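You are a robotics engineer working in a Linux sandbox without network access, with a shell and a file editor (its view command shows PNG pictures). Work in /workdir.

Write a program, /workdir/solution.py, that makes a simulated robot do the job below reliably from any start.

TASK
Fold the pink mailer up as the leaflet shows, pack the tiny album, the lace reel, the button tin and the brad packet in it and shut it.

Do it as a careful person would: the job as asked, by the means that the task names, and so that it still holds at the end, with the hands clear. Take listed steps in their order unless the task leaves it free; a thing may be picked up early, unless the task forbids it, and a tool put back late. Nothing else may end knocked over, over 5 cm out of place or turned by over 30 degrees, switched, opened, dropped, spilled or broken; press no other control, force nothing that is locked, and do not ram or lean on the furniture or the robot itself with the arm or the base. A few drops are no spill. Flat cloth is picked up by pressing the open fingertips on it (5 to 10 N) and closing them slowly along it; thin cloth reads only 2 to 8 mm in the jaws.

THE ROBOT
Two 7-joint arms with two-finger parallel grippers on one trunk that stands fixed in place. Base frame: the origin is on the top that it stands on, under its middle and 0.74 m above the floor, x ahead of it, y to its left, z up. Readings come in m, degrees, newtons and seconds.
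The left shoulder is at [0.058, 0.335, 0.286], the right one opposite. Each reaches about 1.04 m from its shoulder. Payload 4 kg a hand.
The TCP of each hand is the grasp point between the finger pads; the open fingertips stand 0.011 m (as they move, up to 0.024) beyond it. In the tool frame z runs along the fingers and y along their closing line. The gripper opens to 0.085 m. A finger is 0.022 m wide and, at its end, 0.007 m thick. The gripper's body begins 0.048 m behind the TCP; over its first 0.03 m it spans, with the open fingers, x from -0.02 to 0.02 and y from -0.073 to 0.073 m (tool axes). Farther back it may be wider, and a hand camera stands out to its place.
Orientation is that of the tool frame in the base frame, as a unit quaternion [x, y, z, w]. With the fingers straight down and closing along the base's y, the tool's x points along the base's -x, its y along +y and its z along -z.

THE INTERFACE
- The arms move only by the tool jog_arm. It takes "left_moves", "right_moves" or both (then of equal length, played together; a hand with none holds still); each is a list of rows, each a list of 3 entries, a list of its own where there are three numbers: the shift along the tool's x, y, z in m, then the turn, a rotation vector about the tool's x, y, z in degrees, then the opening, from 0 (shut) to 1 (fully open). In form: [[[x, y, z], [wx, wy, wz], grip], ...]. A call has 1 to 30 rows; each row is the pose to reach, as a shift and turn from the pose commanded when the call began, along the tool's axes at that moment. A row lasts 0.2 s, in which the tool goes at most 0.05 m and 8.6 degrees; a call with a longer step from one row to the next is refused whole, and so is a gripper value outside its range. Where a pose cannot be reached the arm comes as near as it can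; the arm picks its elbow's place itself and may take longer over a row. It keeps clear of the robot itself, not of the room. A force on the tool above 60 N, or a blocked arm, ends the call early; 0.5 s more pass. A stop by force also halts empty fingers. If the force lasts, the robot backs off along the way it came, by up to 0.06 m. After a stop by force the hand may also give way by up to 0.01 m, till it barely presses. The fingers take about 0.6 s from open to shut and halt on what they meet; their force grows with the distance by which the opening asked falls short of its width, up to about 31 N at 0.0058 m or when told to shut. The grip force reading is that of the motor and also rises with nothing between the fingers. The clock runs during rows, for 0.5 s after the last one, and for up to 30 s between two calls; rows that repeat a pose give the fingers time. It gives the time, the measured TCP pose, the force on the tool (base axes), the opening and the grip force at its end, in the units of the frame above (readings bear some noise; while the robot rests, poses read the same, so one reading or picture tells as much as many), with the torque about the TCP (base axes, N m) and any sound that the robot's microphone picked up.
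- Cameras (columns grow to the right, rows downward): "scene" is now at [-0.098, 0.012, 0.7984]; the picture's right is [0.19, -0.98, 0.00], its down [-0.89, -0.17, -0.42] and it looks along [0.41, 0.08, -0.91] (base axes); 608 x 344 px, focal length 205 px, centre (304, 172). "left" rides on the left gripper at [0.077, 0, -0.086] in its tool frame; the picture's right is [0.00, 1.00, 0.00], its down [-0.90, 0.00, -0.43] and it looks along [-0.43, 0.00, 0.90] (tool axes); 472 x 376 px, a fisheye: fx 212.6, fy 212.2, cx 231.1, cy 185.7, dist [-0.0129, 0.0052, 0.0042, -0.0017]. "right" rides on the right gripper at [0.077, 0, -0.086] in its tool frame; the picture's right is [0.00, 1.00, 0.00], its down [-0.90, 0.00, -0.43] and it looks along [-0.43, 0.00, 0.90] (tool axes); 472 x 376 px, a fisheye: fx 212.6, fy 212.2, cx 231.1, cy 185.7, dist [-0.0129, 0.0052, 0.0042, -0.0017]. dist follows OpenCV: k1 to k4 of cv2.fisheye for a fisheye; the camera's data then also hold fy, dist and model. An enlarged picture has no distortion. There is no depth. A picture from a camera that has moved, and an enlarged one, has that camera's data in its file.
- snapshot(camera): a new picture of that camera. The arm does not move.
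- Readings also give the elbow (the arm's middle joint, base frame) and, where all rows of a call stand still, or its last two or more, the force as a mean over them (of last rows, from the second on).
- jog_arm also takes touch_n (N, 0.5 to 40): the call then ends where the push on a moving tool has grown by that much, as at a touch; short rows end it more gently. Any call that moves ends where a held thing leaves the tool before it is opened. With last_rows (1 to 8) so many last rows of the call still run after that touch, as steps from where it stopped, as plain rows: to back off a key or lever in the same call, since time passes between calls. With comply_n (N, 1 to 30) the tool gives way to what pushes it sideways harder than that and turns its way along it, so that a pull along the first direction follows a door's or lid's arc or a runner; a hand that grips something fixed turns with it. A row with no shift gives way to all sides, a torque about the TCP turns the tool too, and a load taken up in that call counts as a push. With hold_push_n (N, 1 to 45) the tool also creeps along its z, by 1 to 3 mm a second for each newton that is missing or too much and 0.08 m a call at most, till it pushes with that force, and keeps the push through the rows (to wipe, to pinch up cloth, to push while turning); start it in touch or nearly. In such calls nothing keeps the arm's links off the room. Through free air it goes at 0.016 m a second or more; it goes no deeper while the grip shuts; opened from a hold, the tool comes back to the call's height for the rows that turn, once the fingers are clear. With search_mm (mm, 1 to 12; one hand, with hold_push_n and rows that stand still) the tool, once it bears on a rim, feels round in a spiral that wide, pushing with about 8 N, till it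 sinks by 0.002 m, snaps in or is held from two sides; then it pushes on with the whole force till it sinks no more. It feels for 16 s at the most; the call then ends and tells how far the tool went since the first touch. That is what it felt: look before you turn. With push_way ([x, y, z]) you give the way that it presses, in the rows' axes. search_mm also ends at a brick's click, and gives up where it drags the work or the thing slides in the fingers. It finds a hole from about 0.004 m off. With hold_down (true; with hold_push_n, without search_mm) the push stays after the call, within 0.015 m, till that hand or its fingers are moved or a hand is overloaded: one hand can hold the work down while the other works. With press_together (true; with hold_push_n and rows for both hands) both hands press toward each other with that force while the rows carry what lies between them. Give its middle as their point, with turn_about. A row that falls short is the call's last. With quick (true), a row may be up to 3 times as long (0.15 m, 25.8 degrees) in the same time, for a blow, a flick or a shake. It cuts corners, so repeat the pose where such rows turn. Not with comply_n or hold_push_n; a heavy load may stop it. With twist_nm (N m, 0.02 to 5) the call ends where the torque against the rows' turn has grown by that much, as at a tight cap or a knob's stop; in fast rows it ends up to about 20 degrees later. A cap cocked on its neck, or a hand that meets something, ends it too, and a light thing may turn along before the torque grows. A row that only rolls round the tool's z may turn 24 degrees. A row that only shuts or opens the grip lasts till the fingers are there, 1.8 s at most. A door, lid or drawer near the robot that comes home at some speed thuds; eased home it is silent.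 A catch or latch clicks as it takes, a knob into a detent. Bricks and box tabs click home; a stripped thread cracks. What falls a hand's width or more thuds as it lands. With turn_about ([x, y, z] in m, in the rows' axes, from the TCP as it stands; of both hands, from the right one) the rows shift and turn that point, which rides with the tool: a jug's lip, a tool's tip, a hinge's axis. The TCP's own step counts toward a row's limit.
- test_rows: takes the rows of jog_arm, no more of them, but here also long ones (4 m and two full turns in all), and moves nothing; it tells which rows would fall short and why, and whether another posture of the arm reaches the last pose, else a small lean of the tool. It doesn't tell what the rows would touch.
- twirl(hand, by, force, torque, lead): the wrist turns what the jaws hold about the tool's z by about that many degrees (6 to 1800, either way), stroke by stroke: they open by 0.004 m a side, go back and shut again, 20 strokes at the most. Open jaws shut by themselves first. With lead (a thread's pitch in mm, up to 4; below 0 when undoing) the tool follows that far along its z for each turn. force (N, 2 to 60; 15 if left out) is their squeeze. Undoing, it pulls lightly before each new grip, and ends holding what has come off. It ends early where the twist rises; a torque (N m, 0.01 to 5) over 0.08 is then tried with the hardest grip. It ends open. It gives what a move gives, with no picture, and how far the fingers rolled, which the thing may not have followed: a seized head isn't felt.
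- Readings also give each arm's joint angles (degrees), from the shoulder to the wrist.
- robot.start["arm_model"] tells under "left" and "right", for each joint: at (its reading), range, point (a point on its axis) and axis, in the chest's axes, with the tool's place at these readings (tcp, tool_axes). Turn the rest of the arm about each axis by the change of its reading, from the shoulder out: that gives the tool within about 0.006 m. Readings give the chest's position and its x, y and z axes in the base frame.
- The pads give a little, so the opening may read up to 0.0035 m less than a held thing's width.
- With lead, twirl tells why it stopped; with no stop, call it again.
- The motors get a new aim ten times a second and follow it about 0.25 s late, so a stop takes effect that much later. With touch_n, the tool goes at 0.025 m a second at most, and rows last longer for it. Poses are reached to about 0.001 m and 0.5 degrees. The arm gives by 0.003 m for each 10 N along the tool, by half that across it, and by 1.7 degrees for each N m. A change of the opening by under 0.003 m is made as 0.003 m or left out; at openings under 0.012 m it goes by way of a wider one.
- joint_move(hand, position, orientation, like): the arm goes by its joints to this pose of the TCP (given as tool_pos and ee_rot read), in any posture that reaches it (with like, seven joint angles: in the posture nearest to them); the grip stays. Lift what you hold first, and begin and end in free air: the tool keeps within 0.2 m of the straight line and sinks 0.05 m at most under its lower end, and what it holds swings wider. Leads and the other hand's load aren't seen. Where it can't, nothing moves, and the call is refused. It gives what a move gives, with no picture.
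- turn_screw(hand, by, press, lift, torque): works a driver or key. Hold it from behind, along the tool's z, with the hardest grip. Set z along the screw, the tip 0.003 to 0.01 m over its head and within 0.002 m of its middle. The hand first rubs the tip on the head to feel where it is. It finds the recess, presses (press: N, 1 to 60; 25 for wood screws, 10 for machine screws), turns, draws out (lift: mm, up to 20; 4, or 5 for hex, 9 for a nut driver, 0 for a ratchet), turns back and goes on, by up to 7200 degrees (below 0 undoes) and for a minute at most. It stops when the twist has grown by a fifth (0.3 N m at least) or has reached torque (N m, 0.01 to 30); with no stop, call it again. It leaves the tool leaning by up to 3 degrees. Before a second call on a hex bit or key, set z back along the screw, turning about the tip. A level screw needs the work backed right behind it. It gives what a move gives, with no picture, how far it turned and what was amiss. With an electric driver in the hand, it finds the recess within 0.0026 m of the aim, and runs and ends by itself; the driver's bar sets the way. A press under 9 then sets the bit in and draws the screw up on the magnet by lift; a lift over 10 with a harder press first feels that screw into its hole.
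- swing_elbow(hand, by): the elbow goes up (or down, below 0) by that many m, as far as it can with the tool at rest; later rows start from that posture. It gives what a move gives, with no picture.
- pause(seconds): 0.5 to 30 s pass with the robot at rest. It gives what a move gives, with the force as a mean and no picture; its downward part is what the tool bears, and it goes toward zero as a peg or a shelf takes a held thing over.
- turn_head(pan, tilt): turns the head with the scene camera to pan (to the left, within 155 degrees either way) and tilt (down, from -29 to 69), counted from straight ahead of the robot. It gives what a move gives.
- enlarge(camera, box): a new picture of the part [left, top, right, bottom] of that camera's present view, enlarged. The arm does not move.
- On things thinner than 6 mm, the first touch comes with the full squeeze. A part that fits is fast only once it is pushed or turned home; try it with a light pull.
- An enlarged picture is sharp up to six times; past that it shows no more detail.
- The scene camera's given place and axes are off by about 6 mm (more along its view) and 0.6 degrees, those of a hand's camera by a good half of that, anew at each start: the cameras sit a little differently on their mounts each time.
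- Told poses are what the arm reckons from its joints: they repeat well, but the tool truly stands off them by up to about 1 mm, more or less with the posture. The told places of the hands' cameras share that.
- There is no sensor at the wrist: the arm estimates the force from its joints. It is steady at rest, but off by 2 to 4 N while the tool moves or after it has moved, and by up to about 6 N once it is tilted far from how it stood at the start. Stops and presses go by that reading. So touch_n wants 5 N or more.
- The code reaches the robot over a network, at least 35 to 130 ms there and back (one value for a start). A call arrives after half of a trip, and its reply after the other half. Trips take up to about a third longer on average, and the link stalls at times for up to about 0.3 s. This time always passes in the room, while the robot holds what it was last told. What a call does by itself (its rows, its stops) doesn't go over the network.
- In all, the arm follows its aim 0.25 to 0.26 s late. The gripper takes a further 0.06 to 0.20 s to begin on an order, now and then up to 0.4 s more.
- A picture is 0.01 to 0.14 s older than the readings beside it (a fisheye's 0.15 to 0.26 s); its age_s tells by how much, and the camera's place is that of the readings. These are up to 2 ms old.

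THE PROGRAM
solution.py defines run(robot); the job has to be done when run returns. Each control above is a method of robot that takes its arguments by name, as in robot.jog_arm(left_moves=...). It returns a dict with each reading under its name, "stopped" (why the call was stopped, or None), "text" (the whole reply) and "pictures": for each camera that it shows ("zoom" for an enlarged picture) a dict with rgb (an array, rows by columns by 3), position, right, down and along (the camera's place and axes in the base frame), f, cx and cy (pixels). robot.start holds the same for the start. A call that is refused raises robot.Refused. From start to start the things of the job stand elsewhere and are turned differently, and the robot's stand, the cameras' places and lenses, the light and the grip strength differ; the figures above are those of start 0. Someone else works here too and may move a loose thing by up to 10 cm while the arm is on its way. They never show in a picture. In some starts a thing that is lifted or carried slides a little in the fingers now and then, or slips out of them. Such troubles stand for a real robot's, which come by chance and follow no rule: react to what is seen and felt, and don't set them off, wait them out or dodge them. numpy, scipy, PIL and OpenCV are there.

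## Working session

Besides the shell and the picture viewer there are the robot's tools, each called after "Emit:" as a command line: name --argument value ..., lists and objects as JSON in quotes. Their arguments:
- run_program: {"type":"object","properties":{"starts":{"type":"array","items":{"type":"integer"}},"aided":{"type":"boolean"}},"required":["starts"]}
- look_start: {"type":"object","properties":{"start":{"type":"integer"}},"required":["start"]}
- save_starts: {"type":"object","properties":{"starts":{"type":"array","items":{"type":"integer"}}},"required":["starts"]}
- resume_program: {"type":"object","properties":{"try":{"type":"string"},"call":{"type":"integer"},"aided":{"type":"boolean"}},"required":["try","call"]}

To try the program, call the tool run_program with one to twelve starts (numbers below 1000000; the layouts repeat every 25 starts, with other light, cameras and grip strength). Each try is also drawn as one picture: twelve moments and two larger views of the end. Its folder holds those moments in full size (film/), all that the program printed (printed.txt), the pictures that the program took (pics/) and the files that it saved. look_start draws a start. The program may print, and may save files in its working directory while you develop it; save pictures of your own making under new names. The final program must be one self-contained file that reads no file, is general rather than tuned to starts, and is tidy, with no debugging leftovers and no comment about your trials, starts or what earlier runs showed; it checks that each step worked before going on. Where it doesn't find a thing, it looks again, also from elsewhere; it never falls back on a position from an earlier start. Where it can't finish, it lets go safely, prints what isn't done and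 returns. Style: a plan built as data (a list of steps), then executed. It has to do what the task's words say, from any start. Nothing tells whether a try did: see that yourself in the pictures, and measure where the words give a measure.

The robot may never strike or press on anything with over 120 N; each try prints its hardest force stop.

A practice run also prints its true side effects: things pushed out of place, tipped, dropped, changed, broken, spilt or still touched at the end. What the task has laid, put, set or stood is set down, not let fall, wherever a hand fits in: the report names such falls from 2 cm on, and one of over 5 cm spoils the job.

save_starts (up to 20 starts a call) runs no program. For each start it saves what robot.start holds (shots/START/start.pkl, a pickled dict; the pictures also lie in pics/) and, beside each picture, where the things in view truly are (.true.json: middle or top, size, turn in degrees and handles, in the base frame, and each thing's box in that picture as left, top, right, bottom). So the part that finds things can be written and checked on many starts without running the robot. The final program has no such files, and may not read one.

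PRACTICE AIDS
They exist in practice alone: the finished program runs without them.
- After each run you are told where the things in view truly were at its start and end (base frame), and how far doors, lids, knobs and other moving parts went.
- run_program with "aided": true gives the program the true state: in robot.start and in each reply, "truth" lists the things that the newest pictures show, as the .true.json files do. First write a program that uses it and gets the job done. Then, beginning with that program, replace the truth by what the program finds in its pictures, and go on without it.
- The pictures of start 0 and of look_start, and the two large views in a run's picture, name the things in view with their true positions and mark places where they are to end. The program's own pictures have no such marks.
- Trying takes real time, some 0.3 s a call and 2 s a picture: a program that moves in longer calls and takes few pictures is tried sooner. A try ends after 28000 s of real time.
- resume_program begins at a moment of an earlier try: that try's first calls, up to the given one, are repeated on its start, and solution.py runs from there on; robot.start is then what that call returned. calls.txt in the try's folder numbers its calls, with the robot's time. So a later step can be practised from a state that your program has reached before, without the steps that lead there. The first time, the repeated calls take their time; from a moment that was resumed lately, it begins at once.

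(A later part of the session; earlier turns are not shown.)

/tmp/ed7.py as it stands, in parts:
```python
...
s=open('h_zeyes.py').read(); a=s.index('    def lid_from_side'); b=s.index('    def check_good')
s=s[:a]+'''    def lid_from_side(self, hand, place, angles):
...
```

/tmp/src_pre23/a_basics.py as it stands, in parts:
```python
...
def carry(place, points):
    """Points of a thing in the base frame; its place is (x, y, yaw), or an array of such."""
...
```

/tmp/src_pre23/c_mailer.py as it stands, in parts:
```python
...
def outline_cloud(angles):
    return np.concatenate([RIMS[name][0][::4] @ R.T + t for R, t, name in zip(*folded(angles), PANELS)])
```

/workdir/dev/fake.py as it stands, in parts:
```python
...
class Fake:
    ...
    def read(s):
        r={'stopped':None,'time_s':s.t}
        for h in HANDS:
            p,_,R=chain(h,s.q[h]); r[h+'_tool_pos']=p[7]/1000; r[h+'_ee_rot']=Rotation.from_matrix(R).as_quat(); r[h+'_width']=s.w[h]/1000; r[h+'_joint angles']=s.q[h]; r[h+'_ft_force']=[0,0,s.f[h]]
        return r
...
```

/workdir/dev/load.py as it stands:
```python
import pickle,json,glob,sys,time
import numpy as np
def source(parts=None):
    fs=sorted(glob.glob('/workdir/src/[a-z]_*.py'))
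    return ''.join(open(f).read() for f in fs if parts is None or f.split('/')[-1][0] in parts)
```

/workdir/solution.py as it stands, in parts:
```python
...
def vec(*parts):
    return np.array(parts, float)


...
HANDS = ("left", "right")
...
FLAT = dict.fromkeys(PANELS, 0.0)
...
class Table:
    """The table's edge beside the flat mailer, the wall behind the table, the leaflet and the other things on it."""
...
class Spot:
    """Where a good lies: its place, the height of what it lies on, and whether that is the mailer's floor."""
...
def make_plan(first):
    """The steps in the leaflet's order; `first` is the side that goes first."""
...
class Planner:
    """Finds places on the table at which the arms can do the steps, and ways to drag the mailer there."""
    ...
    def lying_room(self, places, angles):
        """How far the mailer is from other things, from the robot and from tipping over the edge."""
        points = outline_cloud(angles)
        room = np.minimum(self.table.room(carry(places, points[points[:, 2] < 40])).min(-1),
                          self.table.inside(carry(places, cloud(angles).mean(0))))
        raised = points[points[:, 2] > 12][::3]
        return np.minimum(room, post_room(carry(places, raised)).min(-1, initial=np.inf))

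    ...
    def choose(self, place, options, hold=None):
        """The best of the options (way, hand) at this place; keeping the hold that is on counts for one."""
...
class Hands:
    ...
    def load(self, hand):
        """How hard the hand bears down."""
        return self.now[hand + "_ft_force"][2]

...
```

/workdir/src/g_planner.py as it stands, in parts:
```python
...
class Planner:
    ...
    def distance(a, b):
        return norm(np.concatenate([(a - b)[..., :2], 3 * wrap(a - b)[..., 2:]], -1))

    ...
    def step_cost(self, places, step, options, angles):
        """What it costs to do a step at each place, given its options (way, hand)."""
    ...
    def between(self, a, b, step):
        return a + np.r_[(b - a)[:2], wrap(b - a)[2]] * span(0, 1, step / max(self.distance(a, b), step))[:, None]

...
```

```bash
cd /workdir; cat src/h_hands.py src/h_zeyes.py src/e_goods.py
```

```text
# ---------------------------------------------------------------- moving

CLEARANCE = 50.0


class Hands:
    """Moves the hands through poses of the base frame."""

    def __init__(self, robot):
        self.robot, self.now, self.bumps = robot, robot.start, []
        self.aim = {hand: self.measured(hand) for hand in HANDS}

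    def call(self, name, **args):
        reply = getattr(self.robot, name)(**args)
        if "left_tool_pos" in reply:
            self.now = reply
        return reply

    def measured(self, hand):
        return Pose(1000 * np.array(self.now[hand + "_tool_pos"]), Rotation.from_quat(self.now[hand + "_ee_rot"]).as_matrix(),
                    min(FULL_GAP, self.width(hand)))

    def width(self, hand):
        return 1000 * self.now[hand + "_width"]

    def load(self, hand):
        """How hard the hand bears down."""
        return self.now[hand + "_ft_force"][2]

    def joints(self, hand):
        return np.array(self.now[hand + "_joint angles"])

    def balls(self, hands=HANDS):
        return np.concatenate([np.c_[arm_balls(hand, self.joints(hand)), ARM_RADII] for hand in hands])

    def resync(self, hand):
        self.aim[hand] = self.measured(hand).opened(self.aim[hand].gap)

    def go(self, hand, path, step=48.0, **options):
        """Jogs along a path; returns why it stopped short, or None."""
        rows, restarts = rows_through(self.aim[hand], path, step), 0
        while rows:
            start, part, rows = self.aim[hand], rows[:30], rows[30:]
            moves = [[(start.R.T @ (pose.p - start.p) / 1000).tolist(),
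                      np.degrees(Rotation.from_matrix(start.R.T @ pose.R).as_rotvec()).tolist(),
                      float(np.clip(pose.gap / FULL_GAP, 0, 1))] for pose in part]
            reply = self.call("jog_arm", **{hand + "_moves": moves}, **options)
            self.aim[hand] = part[-1]
            why = reply["stopped"] or next((key for key in reply if key.startswith(hand + " hand out of reach")), None)
            if why:
                self.resync(hand)
                restarts += 1
                if "left the tool" not in why or restarts > 2 + len(path):
                    return why
                # Card that springs off the fingers reads as a lost grip; the stroke goes on from that row.
                row = int(why.split()[3])
                rows = rows_through(self.aim[hand], part[row - 1:] + rows, step)
        return None

    def grip(self, hand, gap):
        self.go(hand, [self.aim[hand].opened(gap)])

    def bear_down(self, hand, path, force, stay=False):
        """Presses down with a hand that is nearly in touch, and keeps doing so if it is to stay."""
        self.go(hand, path, hold_push_n=force, hold_down=stay, push_way=(path[0].R.T @ -UP).tolist())

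    def shy_from(self, hand, other):
        """Draws away from the other arm's balls if they are too near for the robot to plan a move."""
        lines = arm_balls(hand, self.joints(hand))[:, None] - other
        apart = norm(lines) - ARM_RADII[:, None] - ARM_RADII
        if apart.min() < 18:
            away = unit(lines.reshape(-1, 3)[apart.argmin()] * vec(1, 1, 0))
            self.go(hand, [self.aim[hand].shifted(away * (30 - apart.min()) + UP * 10)])

    def stops_near(self, hand, joints):
        """Postures higher up, farther out and parked, by way of which an arm can get to or from this one."""
        places, _, R = chain(hand, joints)
        here, stops = Pose(places[7], R, 0), [np.r_[PARKED[:6], joints[6]]]
        for way in (UP, unit(vec(0.2, SHOULDER[hand][1] / 330, 0.7))):
            stops += list(follow(hand, joints[None], [here.shifted(way * d) for d in (50, 100, 150, 200, 250, 300)])[0, 1::2])
        return [q for q in stops if self_room(hand, q) > 0]

    def fly(self, hand, goal, joints, scenery):
        """Goes by the joints to a pose in this posture, round the other arm and wide of the scenery.

        scenery tells how far points are from it. Only near the flight's ends may the hand come closer than CLEARANCE.
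        """
        def clearance(balls):
            return (np.minimum(scenery(balls), balls[..., 2]) - radii).min(-1)

        def cost(a, b):
            track = a + (b - a) * span(0, 1, 3 / max(abs(b - a).max(), 8))[:, None]
            balls = arm_balls(hand, track)
            wanted = np.minimum((at_ends + norm(balls[:, None, 0] - ends[:, 0]) / 3).min(1), CLEARANCE)
            room = np.minimum(self_room(hand, track) + 12, gaps(balls, radii, other, ARM_RADII))
            risk = np.exp(np.minimum(np.maximum(wanted - clearance(balls), 16 - room) / 5, 12))
            return 150 + norm(np.diff(balls, axis=0)).max(-1) @ (1 + np.maximum(risk[1:], risk[:-1]))

        other = arm_balls(OTHER[hand], self.joints(OTHER[hand]))
        self.shy_from(hand, other)
        start, radii = self.joints(hand), np.r_[ARM_RADII[0] + self.width(hand) / 2, ARM_RADII[1:]]
        ends = arm_balls(hand, np.array([start, joints]))
        at_ends = clearance(ends)
        stops = [start, joints] + self.stops_near(hand, start) + self.stops_near(hand, joints)
        costs = np.array([[cost(a, b) if i < j else 0 for j, b in enumerate(stops)] for i, a in enumerate(stops)])
        came_from, at = dijkstra(costs, directed=False, indices=1, return_predecessors=True)[1], 0
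        while at != 1:
            at = came_from[at]
            if not self.hop(hand, stops[at], goal if at == 1 else None):
                return False
        return True

    def hop(self, hand, joints, pose=None, halvings=3):
        """Goes straight by the joints; in halves where the tool would swing wide or the robot refuses."""
        start = self.joints(hand)
        places, _, R = chain(hand, start + (joints - start) * np.linspace(0, 1, 20)[:, None])
        tcp, pose = places[:, 7], pose or Pose(places[-1, 7], R[-1], 0)
        line = tcp[0] + (tcp[-1] - tcp[0]) * np.linspace(0, 1, 20)[:, None]
        if norm(tcp[:, None] - line).min(1).max() < 175 and tcp[:, 2].min() > min(tcp[0, 2], tcp[-1, 2]) - 35:
            with contextlib.suppress(self.robot.Refused):
                return self.joint_move(hand, joints, pose)
        return (halvings > 0 and self.hop(hand, (start + joints) / 2, None, halvings - 1)
                and self.hop(hand, joints, pose, halvings - 1))

    def joint_move(self, hand, joints, pose):
        """Tells whether the hand arrived. One that runs into something notes where, and goes back."""
        def attempt(joints, pose):
            reply = self.call("joint_move", hand=hand, position=(pose.p / 1000).tolist(), like=joints.tolist(),
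                              orientation=Rotation.from_matrix(pose.R).as_quat().tolist())
            arrived = not reply["stopped"] and norm(self.measured(hand).p - pose.p) < 8
            self.aim[hand] = (pose if arrived else self.measured(hand)).opened(self.aim[hand].gap)
            return arrived

        back = self.joints(hand), self.measured(hand)
        if attempt(joints, pose):
            return True
        here = self.measured(hand)
        self.bumps.append(here.p - here.R[:, 2] * 70 + unit(pose.p - here.p) * 75)
        with contextlib.suppress(self.robot.Refused):
            attempt(*back)
        return False
# ---------------------------------------------------------------- looking

def loose_panels(angles):
    """The panels that can still turn: a side that has latched is fixed, with its ears and the walls that they hang on."""
    fixed = [side for side in SIDES.values() if angles[side + " outer wall"] > 84 and angles[side + " wall top"] > 65]
    fixed += ["front", "back"] * bool(fixed) + ["floor"]
    return [name for name in PANELS if "wing" in name or name.split()[0] not in fixed]


def guesses_for(angles, step):
    """The angles as a step should leave them, as it may leave them, and as they were."""
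    return [{**angles, **outcome} for outcome in ([step.leaves, *step.mishaps, {}] if step else [{}])]


def lookouts(hand, point, farthest, height):
    """Poses from which a hand's camera looks down on a point of the table, turned both ways."""
    line = (point - SHOULDER[hand]) * vec(1, 1, 0)
    ahead, across = unit(line), np.cross(UP, unit(line))
    spot = SHOULDER[hand] * vec(1, 1, 0) + ahead * np.clip(norm(line), 380, farthest) + UP * height
    return [tool(spot + across * side, across * way, FULL_GAP, ahead * -8) for side, way in ((100, 1), (-100, 1), (0, -1))]


class Eyes:
    """Takes the pictures and keeps the cameras' mount errors and colour gains."""

    def __init__(self, hands):
        self.hands, self.overview, self.gains = hands, None, {}
        self.mounts = {camera: np.zeros(6) for camera in ("scene",) + HANDS}

    def picture(self, data, camera):
        balls = np.concatenate([self.hands.balls(), TRUNK_BALLS[:7], *BASE_BALLS.values()])
        if camera not in self.gains:
            self.gains[camera] = Picture(data, self.mounts[camera], balls).gains()
        return Picture(data, self.mounts[camera], balls, self.gains[camera])

    def snap(self, camera):
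        picture = self.picture(self.hands.call("snapshot", camera=camera)["pictures"][camera], camera)
        if camera == "scene":
            self.overview = picture
        return picture

    def zoom(self, points, margin):
        """An enlarged picture, from the head, of these points and so much round them."""
        view = self.overview
        size, pixels = vec(*view.pink.shape[::-1]), view.pixels(points, self.mounts["scene"])
        low, high = pixels.min(0), pixels.max(0)
        half = size * min(np.max(((high - low) / 2 + margin * view.scale(points.mean(0))) / size), 0.5)
        middle = np.clip((low + high) / 2, half, size - half)
        box = [int(v) for v in np.r_[middle - half, middle + half]]
        return self.picture(self.hands.call("enlarge", camera="scene", box=box)["pictures"]["zoom"], "scene")

    def home_in(self, place, angles):
        """The mailer's rough place, within a hand's width of this one."""
        return search_mailer(self.zoom(carry(place, outline_cloud(angles)), 110), angles, place)

    def sightings(self, angles):
        """Rough places at which the mailer may lie: in the whole view, then in parts that are exposed for the table alone."""
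        yield self.home_in(search_mailer(self.snap("scene"), angles), angles)
        for y in (-150, 150, -450):
            yield self.home_in(search_mailer(self.zoom(vec(220, y, 0)[None], 290), angles), angles)

    def find_blank(self):
        """The flat mailer's rough place, or None."""
        for place in self.sightings(FLAT):
            picture = self.zoom(carry(place, outline_cloud(FLAT)), 40)
            place = refine(picture, place, FLAT, {}, (22, 14, 8))[0]
            outline = Outline(picture, place, FLAT, 8)
            if outline.share() > 0.75 and outline.found.sum() > 100:
                return place
        return None

    def calibrate(self, place, view_from):
        """Looks at the flat mailer from the head and with the hands' cameras, turned both ways; returns its place."""
        def look(cameras):
            rough = looks[-1][0] if looks else place
            pictures = {c: self.zoom(carry(rough, outline_cloud(FLAT)), 40) if c == "scene" else self.snap(c) for c in cameras}
            looks.append((search_mailer(pictures["scene"], FLAT, rough), pictures))

        looks = []
        for hand in HANDS:
            for pose in lookouts(hand, carry(place, vec(0, 20, 0)), 500, 270):
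                if view_from(hand, pose):
                    look(("scene", hand))
            view_from(hand, None)
        look(("scene",))
        self.mounts, place = fit_mounts(looks, list(self.mounts))
        return place

    def hides(self, hand, place, angles, panels):
        """Whether an arm hides much of these panels, or of the floor, from the head."""
        balls, eye = self.hands.balls([hand]), self.overview.eye
        for name in panels + ["floor"]:
            rays = unit(carry(place, cloud(angles, [name])) - eye)
            if np.mean((norm(np.cross(rays[:, None], balls[:, :3] - eye)) < balls[:, 3] + 10).any(1)) > 0.15:
                return True
        return False

    def track(self, place, angles, step=None):
        """The mailer's place and angles, or None. It is looked for where it was, then near there, then anywhere."""
        def leads():
            yield place, loose_panels(angles)
            near = self.home_in(place, guesses[0])
            yield near, loose_panels(angles)
            yield near, list(PANELS)[1:]
            yield from ((far, loose_panels(angles)) for far in self.sightings(guesses[0]) if abs(wrap(far - place)[2]) < 75)

        guesses, watched = guesses_for(angles, step), list(step.least) if step else []
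        for rough, loose in leads():
            picture = self.zoom(carry(rough, np.concatenate([outline_cloud(guess) for guess in guesses])), 30)
            seen = fit_mailer(picture, rough, guesses, loose, watched)
            outline = Outline(picture, *seen, 3)
            if outline.share() > 0.8 and outline.found.sum() > 40 and Planner.distance(rough, seen[0]) < 30:
                return seen
        return None

    def lid_from_side(self, hand, place, angles):
        """The angle of a lid that leans over the mailer, which the head can't tell: where its far edge meets the pink."""
        picture = self.snap(hand)
        far = -np.sign(uncarry(place, picture.eye)[0]) * X
        for lid in range(20, 93, 2):
            edge = [on_lid(lid - 2, back) + far * x for back in (4, 10, 16, 22, 35, 50) for x in (86, 92)]
            if sample(picture.card, picture.pixels(carry(place, edge))).mean() > 0.8:
                return lid
        return angles["lid"]

    def check_good(self, name, spot, table, mailer, camera):
        """Where a good lies, if that is near this spot; else None."""
        good, middle = GOODS[name], spot.place * vec(1, 1, 0)
        picture = self.zoom(middle[None] + UP * good.height, 85) if camera == "scene" else self.snap(camera)
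        if camera == "scene":
            round_it = picture.pixels(middle + toward(np.arange(0, 360, 10)) * (good.length / 2 + 16))
            packed = all(abs(uncarry(mailer[0], middle)[:2]) < (100, 62))
            spot = Spot(spot.place, CARD if packed else PLATTER * (np.mean(sample(picture.warm, round_it) > table.woody) > 0.3), packed)
        place = fit_good(picture, good, table, spot, mailer, camera == "scene")
        return None if place is None else Spot(place, spot.floor, spot.packed)

    def find_good(self, name, known, table, mailer, camera):
        """Where a good lies, or None. It is looked for where it was, then round there and on the way to the mailer."""
        spot = self.check_good(name, known[name], table, mailer, camera) if name in known else None
        if spot is None:
            taken = [known[other].place for other in known if other != name]
            trail = np.linspace(known[name].place, mailer[0], 6) if name in known else None
            for place in spot_good(self.snap(camera), GOODS[name], table, taken, trail):
                spot = spot or self.check_good(name, Spot(place, PLATTER), table, mailer, camera)
        return spot


# ---------------------------------------------------------------- the goods

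GRIP_HEIGHT, CARRY_HEIGHT, PLATTER = 9.0, 82.0, 4.0


@dataclass
class Good:
    """Its size across the grip, along it and up; its slot in the mailer; and the grips (camera side, lean) that fit there.

    `tint` tells from log colours, relative to the table's, how much a pixel is like its top, without the `spine` if it has one.
    """
    width: float
    length: float
    height: float
    round: bool
    slot: tuple
    grips: tuple
    tint: callable
    spine: float = 0.0

    def distance(self, points):
        """How far points of its own frame lie outside it, seen from above."""
        if self.round:
            return norm(points[..., :2]) - self.width / 2
        beyond = abs(points[..., :2]) - vec(self.width, self.length) / 2
        return norm(np.maximum(beyond, 0)) + np.minimum(beyond.max(-1), 0)

    def rim(self):
        """Points round its coloured part, with their outward directions."""
        if self.round:
            out = toward(np.arange(0, 360, 9))
            return out * self.width / 2, out
        points, out = rim_of(np.array(both_halves([(self.width, self.spine - self.length), (self.width, self.length - self.spine)])) / 2, 5)
        return points[norm(out) > 0], out[norm(out) > 0]


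@dataclass
class Spot:
    """Where a good lies: its place, the height of what it lies on, and whether that is the mailer's floor."""
    place: np.ndarray
    floor: float
    packed: bool = False


BACK_ROW, FRONT_ROW = ((-1, 14), (-1, 30)), ((-1, 6), (1, 10))
GOODS = {
    "tiny album": Good(70, 54, 20, False, (26, 29), BACK_ROW, lambda r, g, b: np.clip((r - g - 0.55) / 0.35, 0, 1), spine=7),
    "lace reel": Good(46, 46, 19, True, (-36, -26), FRONT_ROW, lambda r, g, b: np.minimum(r, b) / 0.15),
    "button tin": Good(44, 44, 19, True, (36, -26), FRONT_ROW, lambda r, g, b: np.clip((b - r) / 0.15, -1, 2)),
    "brad packet": Good(36, 52, 18, False, (-43, 29), BACK_ROW,
                        lambda r, g, b: np.clip((g - np.maximum(r, b) + 0.05) / 0.2, 0, 1) * np.exp(g + 1.7)),
}
PLAINEST_FIRST = ("tiny album", "brad packet", "button tin", "lace reel")


def likeness(picture, good, table):
    return good.tint(*cv2.split(np.log(picture.rgb / table.white).astype(np.float32)))


def spot_good(picture, good, table, taken, trail):
    """A few places on the table where a patch of a good's size and colour stands out.

    They are clear of the places that are taken, and near those of the trail if there is one.
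    """
    cells = plane(span(-100, 860, 4), span(-800, 800, 4), PLATTER + good.height)
    pixels = picture.pixels(cells)
    like, clear = sample(likeness(picture, good, table), pixels), sample(picture.clear, pixels) > 0.5
    inside = ndimage.gaussian_filter(like, 3)
    ring = np.round(toward(np.arange(0, 360, 22.5))[:, :2] * (np.hypot(good.width, good.length * (not good.round)) / 2 + 7) / 4)
    steps = np.sort([np.clip(inside - np.roll(like, shift, (0, 1)), -1, 1) for shift in ring.astype(int)], 0)
    score = ndimage.gaussian_filter(steps[1:9].mean(0) + np.clip(inside, 0, 2) / 6, 1.5)
    score *= ndimage.binary_erosion(clear, iterations=3) & (table.inside(cells) > 0) & (norm(cells) > 140)
    if trail is not None:
        score *= norm((cells[:, :, None] - trail)[..., :2]).min(-1) < 200
    elif taken:
        score *= np.interp(norm(cells - np.mean(taken, 0) * vec(1, 1, 0)), [150, 600], [1, 0.4])
    found = list(taken)
    for _ in range(4):
        for place in found:
            score[norm((cells - place)[..., :2]) < 36] = -1
        if score.max() > 0:
            found.append(cells.reshape(-1, 3)[score.argmax()] * vec(1, 1, 0))
    return found[len(taken):]


def fit_good(picture, good, table, spot, mailer, may_flip):
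    """Fits a good's outline near a spot; returns its place, or None if it isn't there.

    `mailer` is (place, angles). A spine lies at the good's +y end; which end that is may be decided anew.
    """
    like, (rim, out) = likeness(picture, good, table), good.rim()
    top = UP * (spot.floor + good.height)
    eye = uncarry(mailer[0], picture.eye)
    walls = [name for name, beyond in (("front wall", -eye[1]), ("left outer wall", -eye[0]), ("right outer wall", eye[0])) if beyond > 80]
    free = picture.clear * (1 - spot.packed * cv2.dilate(cover(picture, *mailer, walls), np.ones((15, 15))))

    def contrast(places, widths):
        points, normals = carry(places, rim + top), carry(places * UP, out)
        steps = [sample(like, picture.pixels(points - normals * d)) - sample(like, picture.pixels(points + normals * d)) for d in widths]
        shown = sample(free, picture.pixels(points)) > 0.5
        return np.sum(np.clip(steps, -1, 1).mean(0) * shown, -1) / np.maximum(shown.sum(-1), 0.4 * len(rim))

    place = spot.place
    for reach, step, swing, widths in ((24, 4, 90, (3, 7)), (4, 1.5, 8, (1.5, 4)), (1.5, 0.5, 2, (1, 2.5))):
        yaws = [0] if good.round else span(-swing, swing, 2.5 * step)
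        places = place + grid(span(-reach, reach, step), span(-reach, reach, step), yaws).reshape(-1, 3)
        place = places[contrast(places, widths).argmax()]
    face = picture.pixels(carry(place, rim * 0.6 + top))
    if contrast(place[None], (2.5, 4))[0] < 0.55 or np.sum(sample(picture.card * free, face)) > 0.5 * np.sum(sample(free, face)):
        return None
    if good.spine and may_flip:
        strips = picture.pixels(carry(place, plane(span(-25, 25, 2), vec(-1, 1) * good.length / 2) + top))
        red, blue = (np.log(np.median(sample(picture.rgb[..., k], strips), 0) / table.white[k] + 0.01) for k in (0, 2))
        unlike = abs(blue - red + 0.12) + 0.6 * abs(red + 1)
        place[2] = wrap(place[2] + 180 * (unlike[0] < unlike[1]))
    return place + toward(place[2] + 90) * good.spine / 2
```

```bash
cd /workdir; ls runs | tail -8; ls runs/110_start223 runs/110_start223/pics | head -80; cat runs/110_start223/printed.txt | head -60; cat dev/aid.py; cat dev/fake.py; cat dev/dryall.sh
```

```text
107_start277
107_start279
107_start281
107_start289
107_start293
108_start281
109_start281
110_start223
runs/110_start223:
calls.txt
film
film.png
log.pkl
pics
printed.txt
solution.py
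state_109.pkl

runs/110_start223/pics:
000_left.json
000_left.png
000_right.json
000_right.png
000_scene.json
000_scene.png
005_scene.json
005_scene.png
006_zoom.json
006_zoom.png
007_zoom.json
007_zoom.png
008_zoom.json
008_zoom.png
009_zoom.json
009_zoom.png
010_zoom.json
010_zoom.png
011_zoom.json
011_zoom.png
012_zoom.json
012_zoom.png
013_zoom.json
013_zoom.png
014_zoom.json
014_zoom.png
015_zoom.json
015_zoom.png
016_zoom.json
016_zoom.png
021_scene.json
021_scene.png
022_zoom.json
022_zoom.png
023_zoom.json
023_zoom.png
024_zoom.json
024_zoom.png
025_zoom.json
025_zoom.png
026_zoom.json
026_zoom.png
027_zoom.json
027_zoom.png
028_zoom.json
028_zoom.png
029_zoom.json
029_zoom.png
030_zoom.json
030_zoom.png
031_zoom.json
031_zoom.png
032_zoom.json
032_zoom.png
034_scene.json
034_scene.png
035_zoom.json
035_zoom.png
036_zoom.json
036_zoom.png
037_zoom.json
037_zoom.png
038_zoom.json
038_zoom.png
039_zoom.json
039_zoom.png
040_zoom.json
040_zoom.png
041_zoom.json
None 8.448802717
leaflet 2.7 -3.4
leaflet 2.7 -2.3
True [225.         -35.         -99.55674289] [680. 200. 130.] 388.4310959706436 [-3.00708114e-04 -9.99999955e-01  0.00000000e+00] 11.607630729999999
[ 191.89439422 -165.95966831  -21.19804141]
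calibrated: error [-0.3 -1.9  0.3] mount [ 5.1  0.5  2.8  0.1 -0.   0.5]


# ================= development harness
import pickle, os, time as _time
_T = {}; _FRESH = []; _N = [0]; _LOG = []
_call = Hands.call
def _c(self, name, **a):
    _N[0] += 1
    try: r = _call(self, name, **a)
    except self.robot.Refused as x:
        _N[0] -= 1; print('   REFUSED', name, str(x)[:200]); raise
    if r.get('truth') and r.get('pictures') and name in ('snapshot', 'enlarge'):
        _FRESH[:] = []
        for t in r['truth']:
            n = t['name'].replace('pink mailer ', '').replace('lid wing', 'wing').replace('tuck flap', 'tuck'); _T[n] = t; _FRESH.append(n)
    if r.get('heard'): print('   heard', _N[0], str(r['heard'])[:50])
    if VERB and name == 'jog_arm':
        for h in HANDS:
            if h + '_moves' in a and (len(a[h + '_moves']) <= 2 or 'hold_push_n' in a) and norm(np.array(r[h + '_ft_force'])) > 12: print('        F', _N[0], np.round(r[h + '_ft_force']).tolist(), 'z %.1f' % self.measured(h).tip[2], 'w %.1f' % self.width(h), (r['stopped'] or '')[:60])
    if name == 'joint_move':
        h = a['hand']; d = norm(self.measured(h).p - 1000 * np.array(a['position'])); F = norm(np.array(r[h + '_ft_force']))
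        if d > 4 or F > 12: print('   flight', _N[0], h, 'miss %.0f force %.0f' % (d, F))
    if r.get('stopped') and 'left the tool' not in r['stopped']: print('   stopped', _N[0], name, r['stopped'][:160])
    for k in r:
        if 'out of reach' in k: print('   reach', _N[0], k[:120], str(r[k])[:160])
    return r
Hands.call = _c
def true_place():
    V = {'front wall': (0, -66.5), 'back wall': (0, 66.4), 'right outer wall': (108.4, 0), 'left outer wall': (-108.4, 0)}
    A = [(0, 0)]; B = [_T['pink mailer']['centre'][:2]]
    for n in _FRESH:
        if n in V: A.append(V[n]); B.append(_T[n]['pivot'][:2])
    A = np.array(A); B = np.array(B) * 1000; a = A - A.mean(0); c = B - B.mean(0)
    th = np.degrees(np.arctan2((a[:, 0] * c[:, 1] - a[:, 1] * c[:, 0]).sum(), (a * c).sum())) if len(A) > 3 else _T['pink mailer']['yaw']
    return vec(*(B.mean(0) - turn(UP, th)[:2, :2] @ A.mean(0)), th)
def true_goods(mailer):
    out = {}
    for k in GOODS:
        if k in _T:
            t = _T[k]; p = vec(1000 * t['centre'][0], 1000 * t['centre'][1], t['yaw'] + (90 if k == 'tiny album' else 0))
            z = 1000 * t['centre'][2] - GOODS[k].height / 2
            inside = mailer is not None and (abs(uncarry(mailer, p * vec(1, 1, 0))[:2]) < (95, 60)).all()
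            out[k] = Spot(p, CARD if inside else (4 if z > 2 else 0), bool(inside))
    return out
def short(n): return ''.join(w[0] for w in n.split() if w != 'the')
_SHOTS = []
_picture = Eyes.picture
def _p(self, data, camera):
    p = _picture(self, data, camera)
    _SHOTS.append(dict(data=dict(data), camera=camera, mount=self.mounts[camera].copy(), gains=self.gains[camera], joints={h: self.hands.joints(h) for h in HANDS},
                       truth={k: _T[k] for k in _FRESH}, place=true_place() if 'pink mailer' in _FRESH else None, n=_N[0]))
    return p
Eyes.picture = _p
def dump(kind, **k):
    with open('log.pkl', 'ab') as f: pickle.dump(dict(kind=kind, shots=list(_SHOTS), all_truth=dict(_T), **k), f)
    _SHOTS.clear()
_track, _goods, _cal = Eyes.track, Eyes.check_good, Eyes.calibrate
def track(self, place, angles, step=None):
    _SHOTS.clear()
    if MODE == 'truth':
        self.zoom(carry(place, outline_cloud(angles)), 40)
        seen = true_place(), {n: _T[n]['now'] if n in _FRESH and 'now' in _T[n] else (step.leaves.get(n, angles[n]) if step and ('roll' not in step.name or True) else (dict(zip(step.leaves, (52, 37, 70))).get(n, angles[n]) if step else angles[n])) for n in angles}
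    else: seen = _track(self, place, angles, step)
    if len(_SHOTS) > 1: print('   track', _N[0], 'took', len(_SHOTS), 'pictures')
    dump('track', place=place, angles=angles, step=step and step.name, seen=seen, overview=self.overview.data)
    if MODE != 'truth' and 'pink mailer' in _T:
        if seen is None: print('   track: none', _N[0])
        else:
            e = seen[0] - true_place(); e[2] = wrap(e[2])
            off = ' '.join(f"{short(n)} {seen[1][n]:.0f}/{_T[n]['now']:.0f}" for n in _FRESH if n in angles and 'now' in _T[n] and abs(seen[1][n] - _T[n]['now']) > (7 if step and n in step.least else 20) and step)
            if norm(e * vec(1, 1, 2)) > 4 or off: print('   track', _N[0], 'error', e.round(1), off)
    return seen
def check_good(self, k, spot, table, mailer, camera):
    seen = _goods(self, k, spot, table, mailer, camera); t = true_goods(None).get(k)
    if seen is None: print('   good', _N[0], k, camera, 'not seen')
    elif t and k in _FRESH:
        e = seen.place - t.place; e[2] = 0 if GOODS[k].round else (e[2] + 90) % 180 - 90
        if norm(e * vec(1, 1, .5)) > (3 if camera != 'scene' else 6): print('   good', _N[0], k, camera, 'error', e.round(1))
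    dump('good', name=k, spot=vars(spot), mailer=mailer, camera=camera, seen=seen and vars(seen), white=table.white, woody=table.woody)
    return seen
def calibrate(self, place, view_from):
    _SHOTS.clear(); p = _cal(self, place, view_from); dump('cal', seen=p)
    if 'pink mailer' in _T: e = p - true_place(); e[2] = wrap(e[2]); print('calibrated: error', e.round(1), 'mount', self.mounts['scene'].round(1))
    return p
Eyes.track, Eyes.check_good, Eyes.calibrate = track, check_good, calibrate
_count = [0]
class _Stop(Exception): pass
_settle, _fold, _drag, _pack = Job.settle, Job.fold, Job.drag, Job.pack
def settle(self, step):
    hold = self.holding and (self.holding.hand, vars(self.holding.pose))
    tab = dict(vars(self.planner.table))
    with open(f'state_{_N[0]}.pkl', 'wb') as f:
        pickle.dump(dict(place=self.place, angles=self.angles, goods={k: vars(v) for k, v in self.goods.items()}, table=tab, hold=hold, mounts=self.eyes.mounts,
                         first=self.first, passed=self.passed, played=self.played, gains=self.eyes.gains, aim={h: vars(p) for h, p in self.hands.aim.items()}, T=dict(_T), n=_N[0]), f)
    if STOP and STOP in step.name: raise _Stop()
    self._n0 = _N[0]; self._step = step.name; _count[0] += 1
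    if STOP and STOP.isdigit() and _count[0] > int(STOP): raise _Stop()
    return _settle(self, step)
def state(self):
    return ' '.join(f"{short(n)}={_T[n]['now']:.0f}" for n in self.angles if n in _FRESH and abs(_T[n].get('now', 0)) > 2.5 and abs(_T[n]['now'] - 90) > 1.5)
def fold(self, step, choice):
    p0 = self.place
    try: return _fold(self, step, choice)
    finally: print(f"#{self._n0} t={self.hands.now['time_s']:.0f} {short(step.name)} {choice.hand[0].upper()}{choice.room:.0f} w{[w is choice.way for w in step.ways].index(True)} -> {self.angles[list(step.least)[0]]:.0f} moved {(self.place - p0).round().astype(int).tolist()} {state(self)}")
def drag(self, pinch, path, choice):
    try: return _drag(self, pinch, path, choice)
    finally: print(f"#{self._n0} t={self.hands.now['time_s']:.0f} DRAG {choice.hand[0]}{choice.room:.0f} to {path[-1].round().astype(int).tolist()} miss {Planner.distance(self.place, path[-1]):.0f}")
def pack(self, step):
    try: return _pack(self, step)
    finally:
        t = true_goods(self.place).get(step.good)
        print(f"#{self._n0} t={self.hands.now['time_s']:.0f} {step.name} {self.goods[step.good].packed if step.good in self.goods else None}", t and (uncarry(self.place, t.place * vec(1, 1, 0))[:2] - GOODS[step.good].slot).round(1), t and round((t.place[2] - self.place[2] + 90) % 180 - 90))
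Job.settle, Job.fold, Job.drag, Job.pack = settle, fold, drag, pack
_play = Job.play
def play(self, hand, moves):
    if not (VERB and any(v in self._step for v in VERB.split(',')) and len(moves) > 1): return _play(self, hand, moves)
    h = self.hands
    for i, m in enumerate(moves):
        k = CHUNK
        for j in range(0, len(m.poses), k):
            part = m.poses[j:j + k]
            try: _play(self, hand, [Move(part, m.step, m.dwell if j + k >= len(m.poses) else 0, m.press)])
            finally:
                F = turn(UP, self.place[2]).T @ h.now[hand + '_ft_force']; err = uncarry(self.place, h.measured(hand).tip) - part[-1].tip
                self.eyes.zoom(carry(self.place, part[-1].tip[None] * vec(.8, .8, .5)), 75); d = true_place() - self.place
                print(f'      {_N[0]} m{i}.{j} F', F.round().astype(int).tolist(), 'err', err.round().astype(int).tolist(), 'w %.0f' % h.width(hand), 'oF', (turn(UP, self.place[2]).T @ h.now[OTHER[hand] + '_ft_force']).round().astype(int).tolist(), 'otip', uncarry(self.place, h.measured(OTHER[hand]).tip).round().astype(int).tolist(), 'box', (turn(UP, self.place[2]).T @ d).round().astype(int).tolist(), ' '.join(f"{short(n)}={_T[n]['now']:.0f}" for n in self.angles if n in _FRESH and abs(_T[n].get('now', 0)) > 2.5))
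Job.play = play
if RESUME:
    def survey(self):
        s = pickle.load(open(RESUME, 'rb')); _N[0] = CALL or s['n']; _T.update(s['T'])
        self.place, self.angles, self.goods = s['place'], s['angles'], {k: Spot(**v) for k, v in s['goods'].items()}
        self.eyes.mounts = s['mounts']; self.hands.aim = {h: Pose(**p) for h, p in s['aim'].items()}
        self.angles.update(SET)
        self.table = table = Table.__new__(Table); table.leaflet = None; vars(table).update(s['table']); table.bumps = self.hands.bumps
        self.holding = s['hold'] and Hold(s['hold'][0], Pose(**s['hold'][1]), self.hands.joints(s['hold'][0]))
        self.passed = s.get('passed', set()); self.played = {k: [] for k in s.get('played', self.passed)}; self.eyes.gains = s.get('gains', {}); self.first = s['first']; self.plan = make_plan(self.first)
        if self.holding:
            for st in self.plan:
                for w in st.ways:
                    for p in w.holders:
                        if np.allclose(p.p, self.holding.pose.p) and np.allclose(p.R, self.holding.pose.R): self.holding.pose = p
        self.planner = Planner(table, self.eyes.snap('scene').eye, self.goods); self.costs = self.planner.look_ahead(self.plan, self.options)
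    Job.survey = survey
_run = run
def run(robot):
    try: _run(robot)
    except _Stop: print('stopped for the test')
# dry run on the arm model: python3 dev/fake.py starts...
exec(open('/workdir/dev/load.py').read()); exec(source())
class Fake:
    class Refused(Exception): pass
    def __init__(s,st):
        s.q={h:np.array(st[h+'_joint angles']) for h in HANDS}; s.w={h:85. for h in HANDS}; s.t=0; s.f={h:0 for h in HANDS}; s.start=s.read(); s.want=3; s.n=0
    def read(s):
        r={'stopped':None,'time_s':s.t}
        for h in HANDS:
            p,_,R=chain(h,s.q[h]); r[h+'_tool_pos']=p[7]/1000; r[h+'_ee_rot']=Rotation.from_matrix(R).as_quat(); r[h+'_width']=s.w[h]/1000; r[h+'_joint angles']=s.q[h]; r[h+'_ft_force']=[0,0,s.f[h]]
        return r
    def check(s,h,track,tag):
        o=OTHER[h]; a=self_room(h,track).min(); b=gaps(arm_balls(h,track),ARM_RADII,arm_balls(o,s.q[o]),ARM_RADII).min()
        c=99
        if tag=='fly' and JOB.place is not None: c=(JOB.scenery()(arm_balls(h,track))-ARM_RADII).min()
        elif JOB.table is not None: c=JOB.table.arm_room(arm_balls(h,track)).min()
        if min(a,b+15,c-3)<0: print('   !!',tag,h,'self %.0f other %.0f box %.0f'%(a,b,c),track[-1].round(),LOG[-1].strip()[:14] if LOG else '',[f.function for f in __import__('inspect').stack()[3:8] if f.function in vars(Job)][:2])
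    def jog_arm(s,left_moves=None,right_moves=None,**k):
        h,m=('left',left_moves) if left_moves else ('right',right_moves)
        p,_,R=chain(h,s.q[h]); rows=[Pose(p[7]+R@np.array(a)*1000,R@Rotation.from_rotvec(np.radians(b)).as_matrix(),g) for a,b,g in m]
        tr=follow(h,s.q[h][None],rows+rows[-1:])[0]; s.check(h,tr,'jog'); s.q[h]=tr[-1]; s.w[h]=max(m[-1][2]*85,s.want); s.t+=.2*len(m)+.6; s.f[h]=k.get('hold_push_n',0)
        return s.read()
    def joint_move(s,hand,position,orientation,like):
        q=follow(hand,np.array([like]),[Pose(np.array(position)*1000,Rotation.from_quat(orientation).as_matrix(),0)]*2)[0,-1]
        s.check(hand,s.q[hand]+(q-s.q[hand])*np.linspace(0,1,30)[:,None],'fly'); s.t+=1+abs(q-s.q[hand]).max()/50; s.q[hand]=q; s.n+=1; return s.read()
    def pause(s,seconds): s.t+=seconds; return s.read()
    def turn_head(s,**k): return s.read()
def dry(n):
    global JOB
    st=pickle.load(open(f'/workdir/shots/{n}/start.pkl','rb')); T={}
    for c in ('left','right','scene'): T.update({t['name']:t for t in json.load(open(f'/workdir/shots/{n}/pics/000_{c}.true.json'))['things']})
    pl=lambda t: vec(t['centre'][0]*1000,t['centre'][1]*1000,t['yaw'])
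    rob=Fake(st); JOB=job=Job(rob); e=job.eyes; P0=pl(T['pink mailer'])
    pic=e.picture(st['pictures']['scene'],'scene'); g=search_mailer(pic,FLAT,P0)
    pic.mount=fit_mounts([(g,{'scene':pic})],['scene'])[0]['scene']
    from scipy.optimize import least_squares
    pts=outline_cloud(FLAT); g=fit_mounts([(g,{'scene':pic})],['scene'])[1]; want=pic.pixels(carry(g,pts))
    pic.mount=least_squares(lambda m:(pic.pixels(carry(P0,pts),m)-want).ravel(),pic.mount).x; e.overview=pic
    e.snap=lambda c:pic; e.find_blank=lambda:P0; e.overview=pic; e.zoom=lambda *a:pic
    globals()['search_mailer_']=search_mailer
    def cal(place,view_from):
        globals()['search_mailer']=lambda *a:P0; globals()['fit_mounts_']=fit_mounts; globals()['fit_mounts']=lambda *a:(e.mounts,P0)
        r=Eyes.calibrate(e,place,view_from); globals()['search_mailer']=search_mailer_; globals()['fit_mounts']=fit_mounts_; return r
    e.calibrate=cal
    e.track=lambda place,angles,step=None,anywhere=False:(place,{**angles,**(step.leaves if step else {})})
    e.find_good=lambda k,known,table,mailer,camera: known.get(k) or Spot(pl(T[k])+UP*(90 if k=='tiny album' else 0),4)
    e.check_good=lambda k,spot,*a: spot
    global LOG; LOG=log=[]
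    def wrapf(name,f):
        o=getattr(job,name)
        def g(*a,**k): f(*a); return o(*a,**k)
        setattr(job,name,g)
    def d(pinch,path,c): rob.want=3; log.append(f'\n  DRAG {c.hand[0]}{pinch[0]}/{pinch[1]} a{c.room:.0f} room {job.planner.lying_room(path,job.angles).min():.0f} -> {path[-1].round().astype(int).tolist()}')
    wrapf('drag',d); wrapf('fold',lambda s,c: log.append(f"{''.join(w[0] for w in s.name.split() if w!='the')}:{c.hand[0].upper()}{c.room:.0f}"))
    def pk(s): rob.want=GOODS[s.good].width; a,b=job.choose_grips(s); log.append(f'{s.good.split()[1]}:{a.hand[0].upper()}{a.room:.0f}/{b.room:.0f}')
    wrapf('pack',pk)
    t0=time.time(); t1=t0
    try: job.survey(); t1=time.time(); job.work(); job.stand_back()
    except (GiveUp,Hitch) as x: log.append('FAIL '+str(x))
    print(n,P0.round().astype(int).tolist(),'edge',round(job.planner.table.offset) if job.planner else None,f'cpu {t1-t0:.0f}+{time.time()-t1:.0f} sim {rob.t:.0f} flights {rob.n}',' '.join(log),flush=True)
for n in sys.argv[1:]: dry(int(n))
export OMP_NUM_THREADS=1 OPENBLAS_NUM_THREADS=1
python3 dev/fake.py 0 1 2 3 4 5 6 7 8 9 10 11 > /tmp/f1.txt 2>&1 &
python3 dev/fake.py 12 13 14 15 16 17 18 19 20 21 22 24 > /tmp/f2.txt 2>&1; wait
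cat /tmp/f1.txt /tmp/f2.txt | python3 -c "
import sys,re
t=sys.stdin.read().replace('\n  DRAG',' |')
bad=[]
for l in t.split('\n'):
    if '!!' in l: m=re.findall(r'(?:self|other|box) (-?\d+)',l); bad.append(l.split()[1][0]+l.split()[2][0]+'/'.join(m)); continue
    l=re.sub(r' \w+:[LR](2\d|[3-9]\d|1\d\d)(/(2\d|[3-9]\d|1\d\d))?(?= |$)','.',l).replace(', ',',').replace(' -> ','>').replace(' room ',' r')
    print(l,'!!' if bad else '',' '.join(bad[:4])); bad=[]
"
```

```bash
cd /workdir; ls runs/110_start223/pics/*scene.png; python3 -c "
from PIL import Image
import glob
fs=sorted(glob.glob('runs/110_start223/pics/*scene.png'))
a=[Image.open(fs[0]),Image.open(fs[-1])]
w,h=a[0].size
o=Image.new('RGB',(w*2,h*4))
for i,x in enumerate(a): o.paste(x.resize((w*2,h*2),Image.LANCZOS),(0,i*h*2))
o.save('pics/s.png')"
```

```text
runs/110_start223/pics/000_scene.png
runs/110_start223/pics/005_scene.png
runs/110_start223/pics/021_scene.png
runs/110_start223/pics/034_scene.png
runs/110_start223/pics/047_scene.png
runs/110_start223/pics/059_scene.png
runs/110_start223/pics/060_scene.png
runs/110_start223/pics/081_scene.png
runs/110_start223/pics/084_scene.png
runs/110_start223/pics/114_scene.png
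runs/110_start223/pics/115_scene.png
runs/110_start223/pics/117_scene.png
runs/110_start223/pics/119_scene.png
runs/110_start223/pics/121_scene.png
```

View /workdir/pics/s.png

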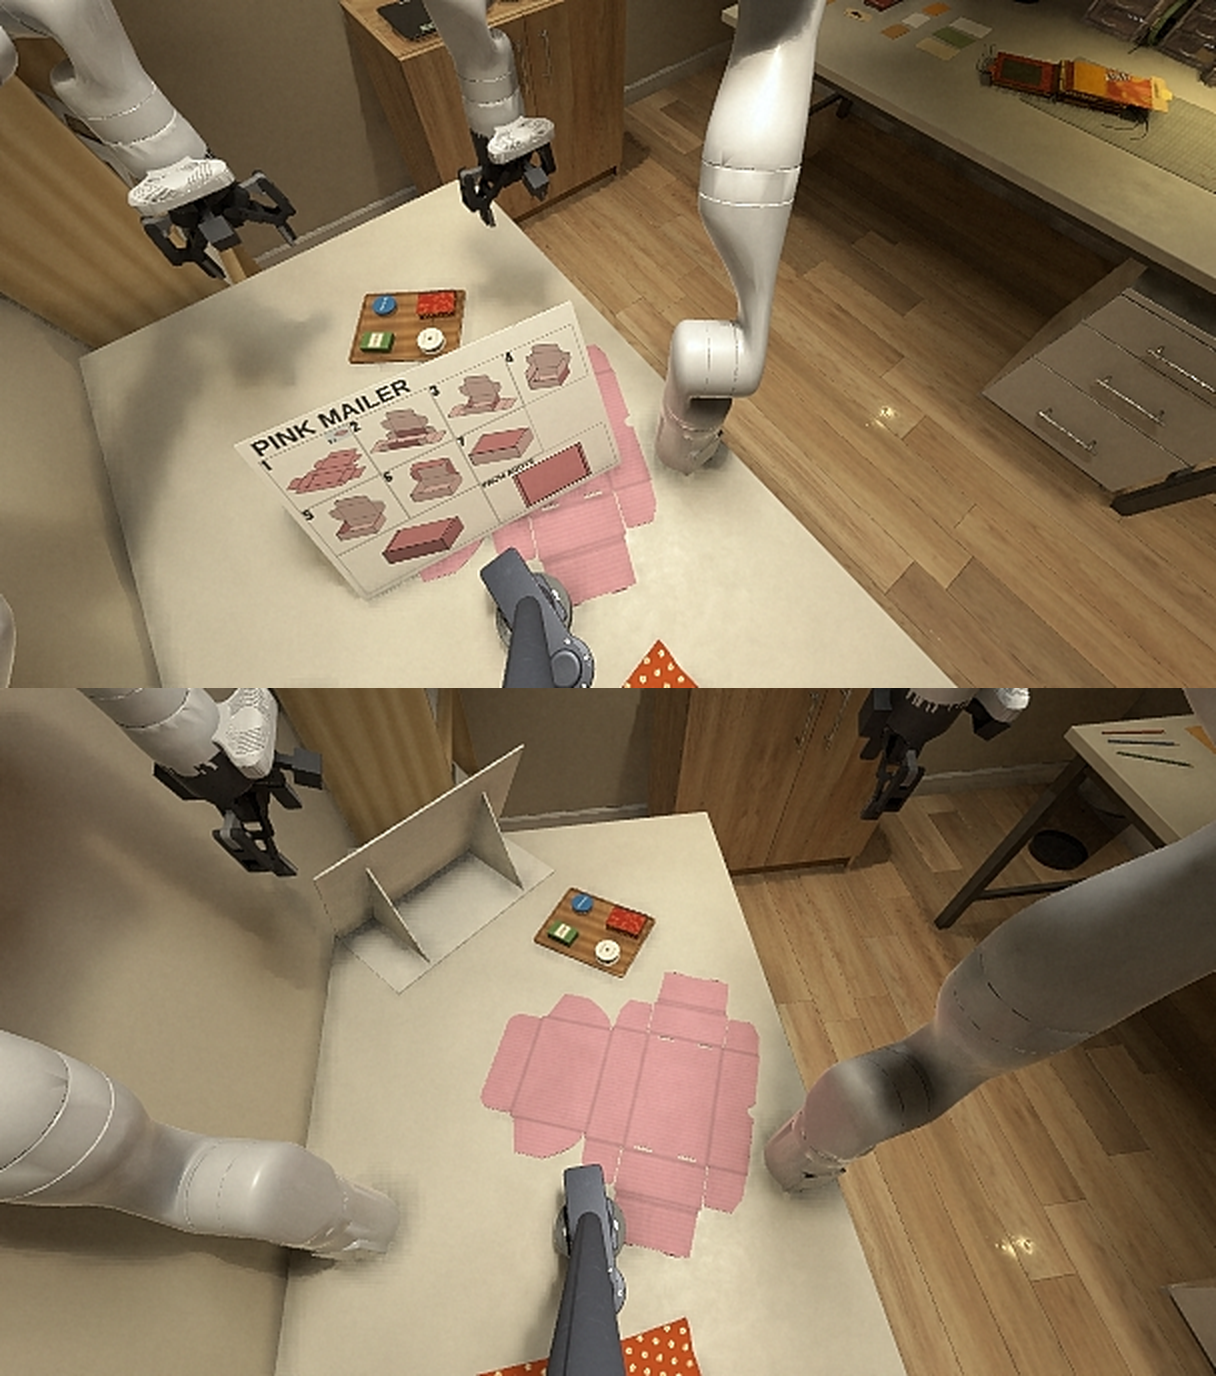

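```bash
cd /workdir; tail -30 solution.py; cat > dev/t23.py <<'E'
exec(open('/workdir/dev/load.py').read()); exec(source())
s=pickle.load(open('/workdir/runs/110_start223/state_109.pkl','rb'))
table=Table.__new__(Table); vars(table).update(s['table'])
goods={k:Spot(**v) for k,v in s['goods'].items()}
pl=Planner(table,vec(-98,0,800),goods); plan=make_plan(s['first']); P=s['place']; print(P,table.offset,s['first'],table.leaflet,{k:v.place.round() for k,v in goods.items()})
for st in plan[:2]:
    opts=[(w,h) for w in st.ways for h in HANDS]
    for p in (P,vec(233,-108,-22),vec(260,-140,-22),vec(280,-170,-22),vec(250,-100,-35),vec(250,-100,0)):
        c=pl.choose(p,opts); print(st.name,p.round(),c and (round(c.room),c.hand,st.ways.index(c.way) if 0 else ''),pl.lying_room(p[None],FLAT).round())
E
python3 dev/t23.py
```

```text
        self.table = table = Table.__new__(Table); table.leaflet = None; vars(table).update(s['table']); table.bumps = self.hands.bumps
        self.holding = s['hold'] and Hold(s['hold'][0], Pose(**s['hold'][1]), self.hands.joints(s['hold'][0]))
        self.passed = s.get('passed', set()); self.played = {k: [] for k in s.get('played', self.passed)}; self.eyes.gains = s.get('gains', {}); self.first = s['first']; self.plan = make_plan(self.first)
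        if self.holding:
            for st in self.plan:
                for w in st.ways:
                    for p in w.holders:
                        if np.allclose(p.p, self.holding.pose.p) and np.allclose(p.R, self.holding.pose.R): self.holding.pose = p
        self.planner = Planner(table, self.eyes.snap('scene').eye, self.goods); self.costs = self.planner.look_ahead(self.plan, self.options)
    Job.survey = survey
_run = run
def run(robot):
    try: _run(robot)
    except _Stop: print('stopped for the test')
def run(robot):
    job = Job(robot)
    t0 = _time.process_time()
    job.place = job.find_blank(); print(job.place, _time.process_time() - t0)
    print(job.set_leaflet_aside(), job.leaflet_home, job.table.leaflet, job.table.offset, job.table.out, _time.process_time() - t0)
    job.place = job.find_blank(); print(job.place)
    job.map_table(job.place)
    job.place = job.eyes.calibrate(job.place, job.view_from)
    job.map_table(job.place)
    for name in PLAINEST_FIRST: job.locate(name)
    job.first = 1; job.plan = make_plan(1)
    globals()['STOP'] = 'hook'; job.settle(job.plan[0])
_run2 = run
def run(robot):
    try: _run2(robot)
    except _Stop: pass
[ 192.48581795 -169.57690556  -21.65242285] 391.1427137419185 1 [680. 200. 130.] {'tiny album': array([ 566., -148., -122.]), 'brad packet': array([556., -18., -39.]), 'button tin': array([623., -66.,   0.]), 'lace reel': array([496., -98.,   0.])}
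hook the front wall up [ 192. -170.  -22.] None [65.]
hook the front wall up [ 233. -108.  -22.] (6, 'left', '') [-5.]
hook the front wall up [ 260. -140.  -22.] (16, 'right', '') [-5.]
hook the front wall up [ 280. -170.  -22.] (33, 'right', '') [-14.]
hook the front wall up [ 250. -100.  -35.] (18, 'left', '') [-5.]
hook the front wall up [ 250. -100.    0.] (26, 'left', '') [-32.]
fold the front wall [ 192. -170.  -22.] (32, 'right', '') [65.]
fold the front wall [ 233. -108.  -22.] (39, 'right', '') [-5.]
fold the front wall [ 260. -140.  -22.] (59, 'right', '') [-5.]
fold the front wall [ 280. -170.  -22.] (68, 'right', '') [-14.]
fold the front wall [ 250. -100.  -35.] (18, 'left', '') [-5.]
fold the front wall [ 250. -100.    0.] (45, 'right', '') [-32.]
```

```bash
cd /workdir; cat >> dev/t23.py <<'E'
st=plan[0]; opts=[(w,h) for w in st.ways for h in HANDS]
near=pl.places[pl.distance(pl.places,P)<200]
cost=pl.step_cost(near,st,opts,FLAT)
o=np.argsort(cost+pl.distance(near,P)/100)[:15]
for i in o:
    c=pl.choose(near[i],opts); print(near[i].round(),cost[i].round(2),pl.distance(near[i],P).round(),pl.lying_room(pl.between(P,near[i],10),FLAT).min().round(),c and (round(c.room),c.hand))
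img=np.uint8(np.clip(table.free*2+100,0,255)); img=cv2.cvtColor(img,cv2.COLOR_GRAY2BGR); img[table.free<0]=(0,0,255)
for p in carry(P,outline_cloud(FLAT)):
    i,j=np.int32((p[:2]-table.CORNER)/5); img[i,j]=(255,0,255)
cv2.imwrite('pics/s.png',cv2.resize(img[::-1,::-1],None,fx=3,fy=3,interpolation=0))
E
python3 dev/t23.py | tail -15
```

```text
[ 220. -102.  -40.] 1.69 92.0 21.0 (26, 'left')
[ 240. -102.  -30.] 1.82 86.0 21.0 (5, 'left')
[ 239. -202.  -20.] 2.11 57.0 21.0 (16, 'right')
[ 239. -142.  -30.] 2.1 60.0 15.0 (2, 'left')
[ 239. -162.  -20.] 2.25 48.0 20.0 (14, 'right')
[240. -82. -40.] 1.59 114.0 15.0 (26, 'left')
[ 239. -122.  -30.] 2.06 71.0 15.0 (6, 'left')
[ 239. -182.  -20.] 2.3 49.0 21.0 (16, 'right')
[240. -62. -40.] 1.5 130.0 21.0 (26, 'left')
[220. -82. -40.] 1.77 107.0 32.0 (26, 'left')
[ 219. -162.  -20.] 2.65 28.0 40.0 (3, 'right')
[ 199. -122.  -40.] 2.23 74.0 25.0 (12, 'left')
[ 239. -142.  -20.] 2.44 54.0 16.0 (13, 'right')
[ 220. -102.  -30.] 2.27 77.0 34.0 (10, 'left')
[ 200. -102.  -40.] 2.18 88.0 36.0 (26, 'left')
```

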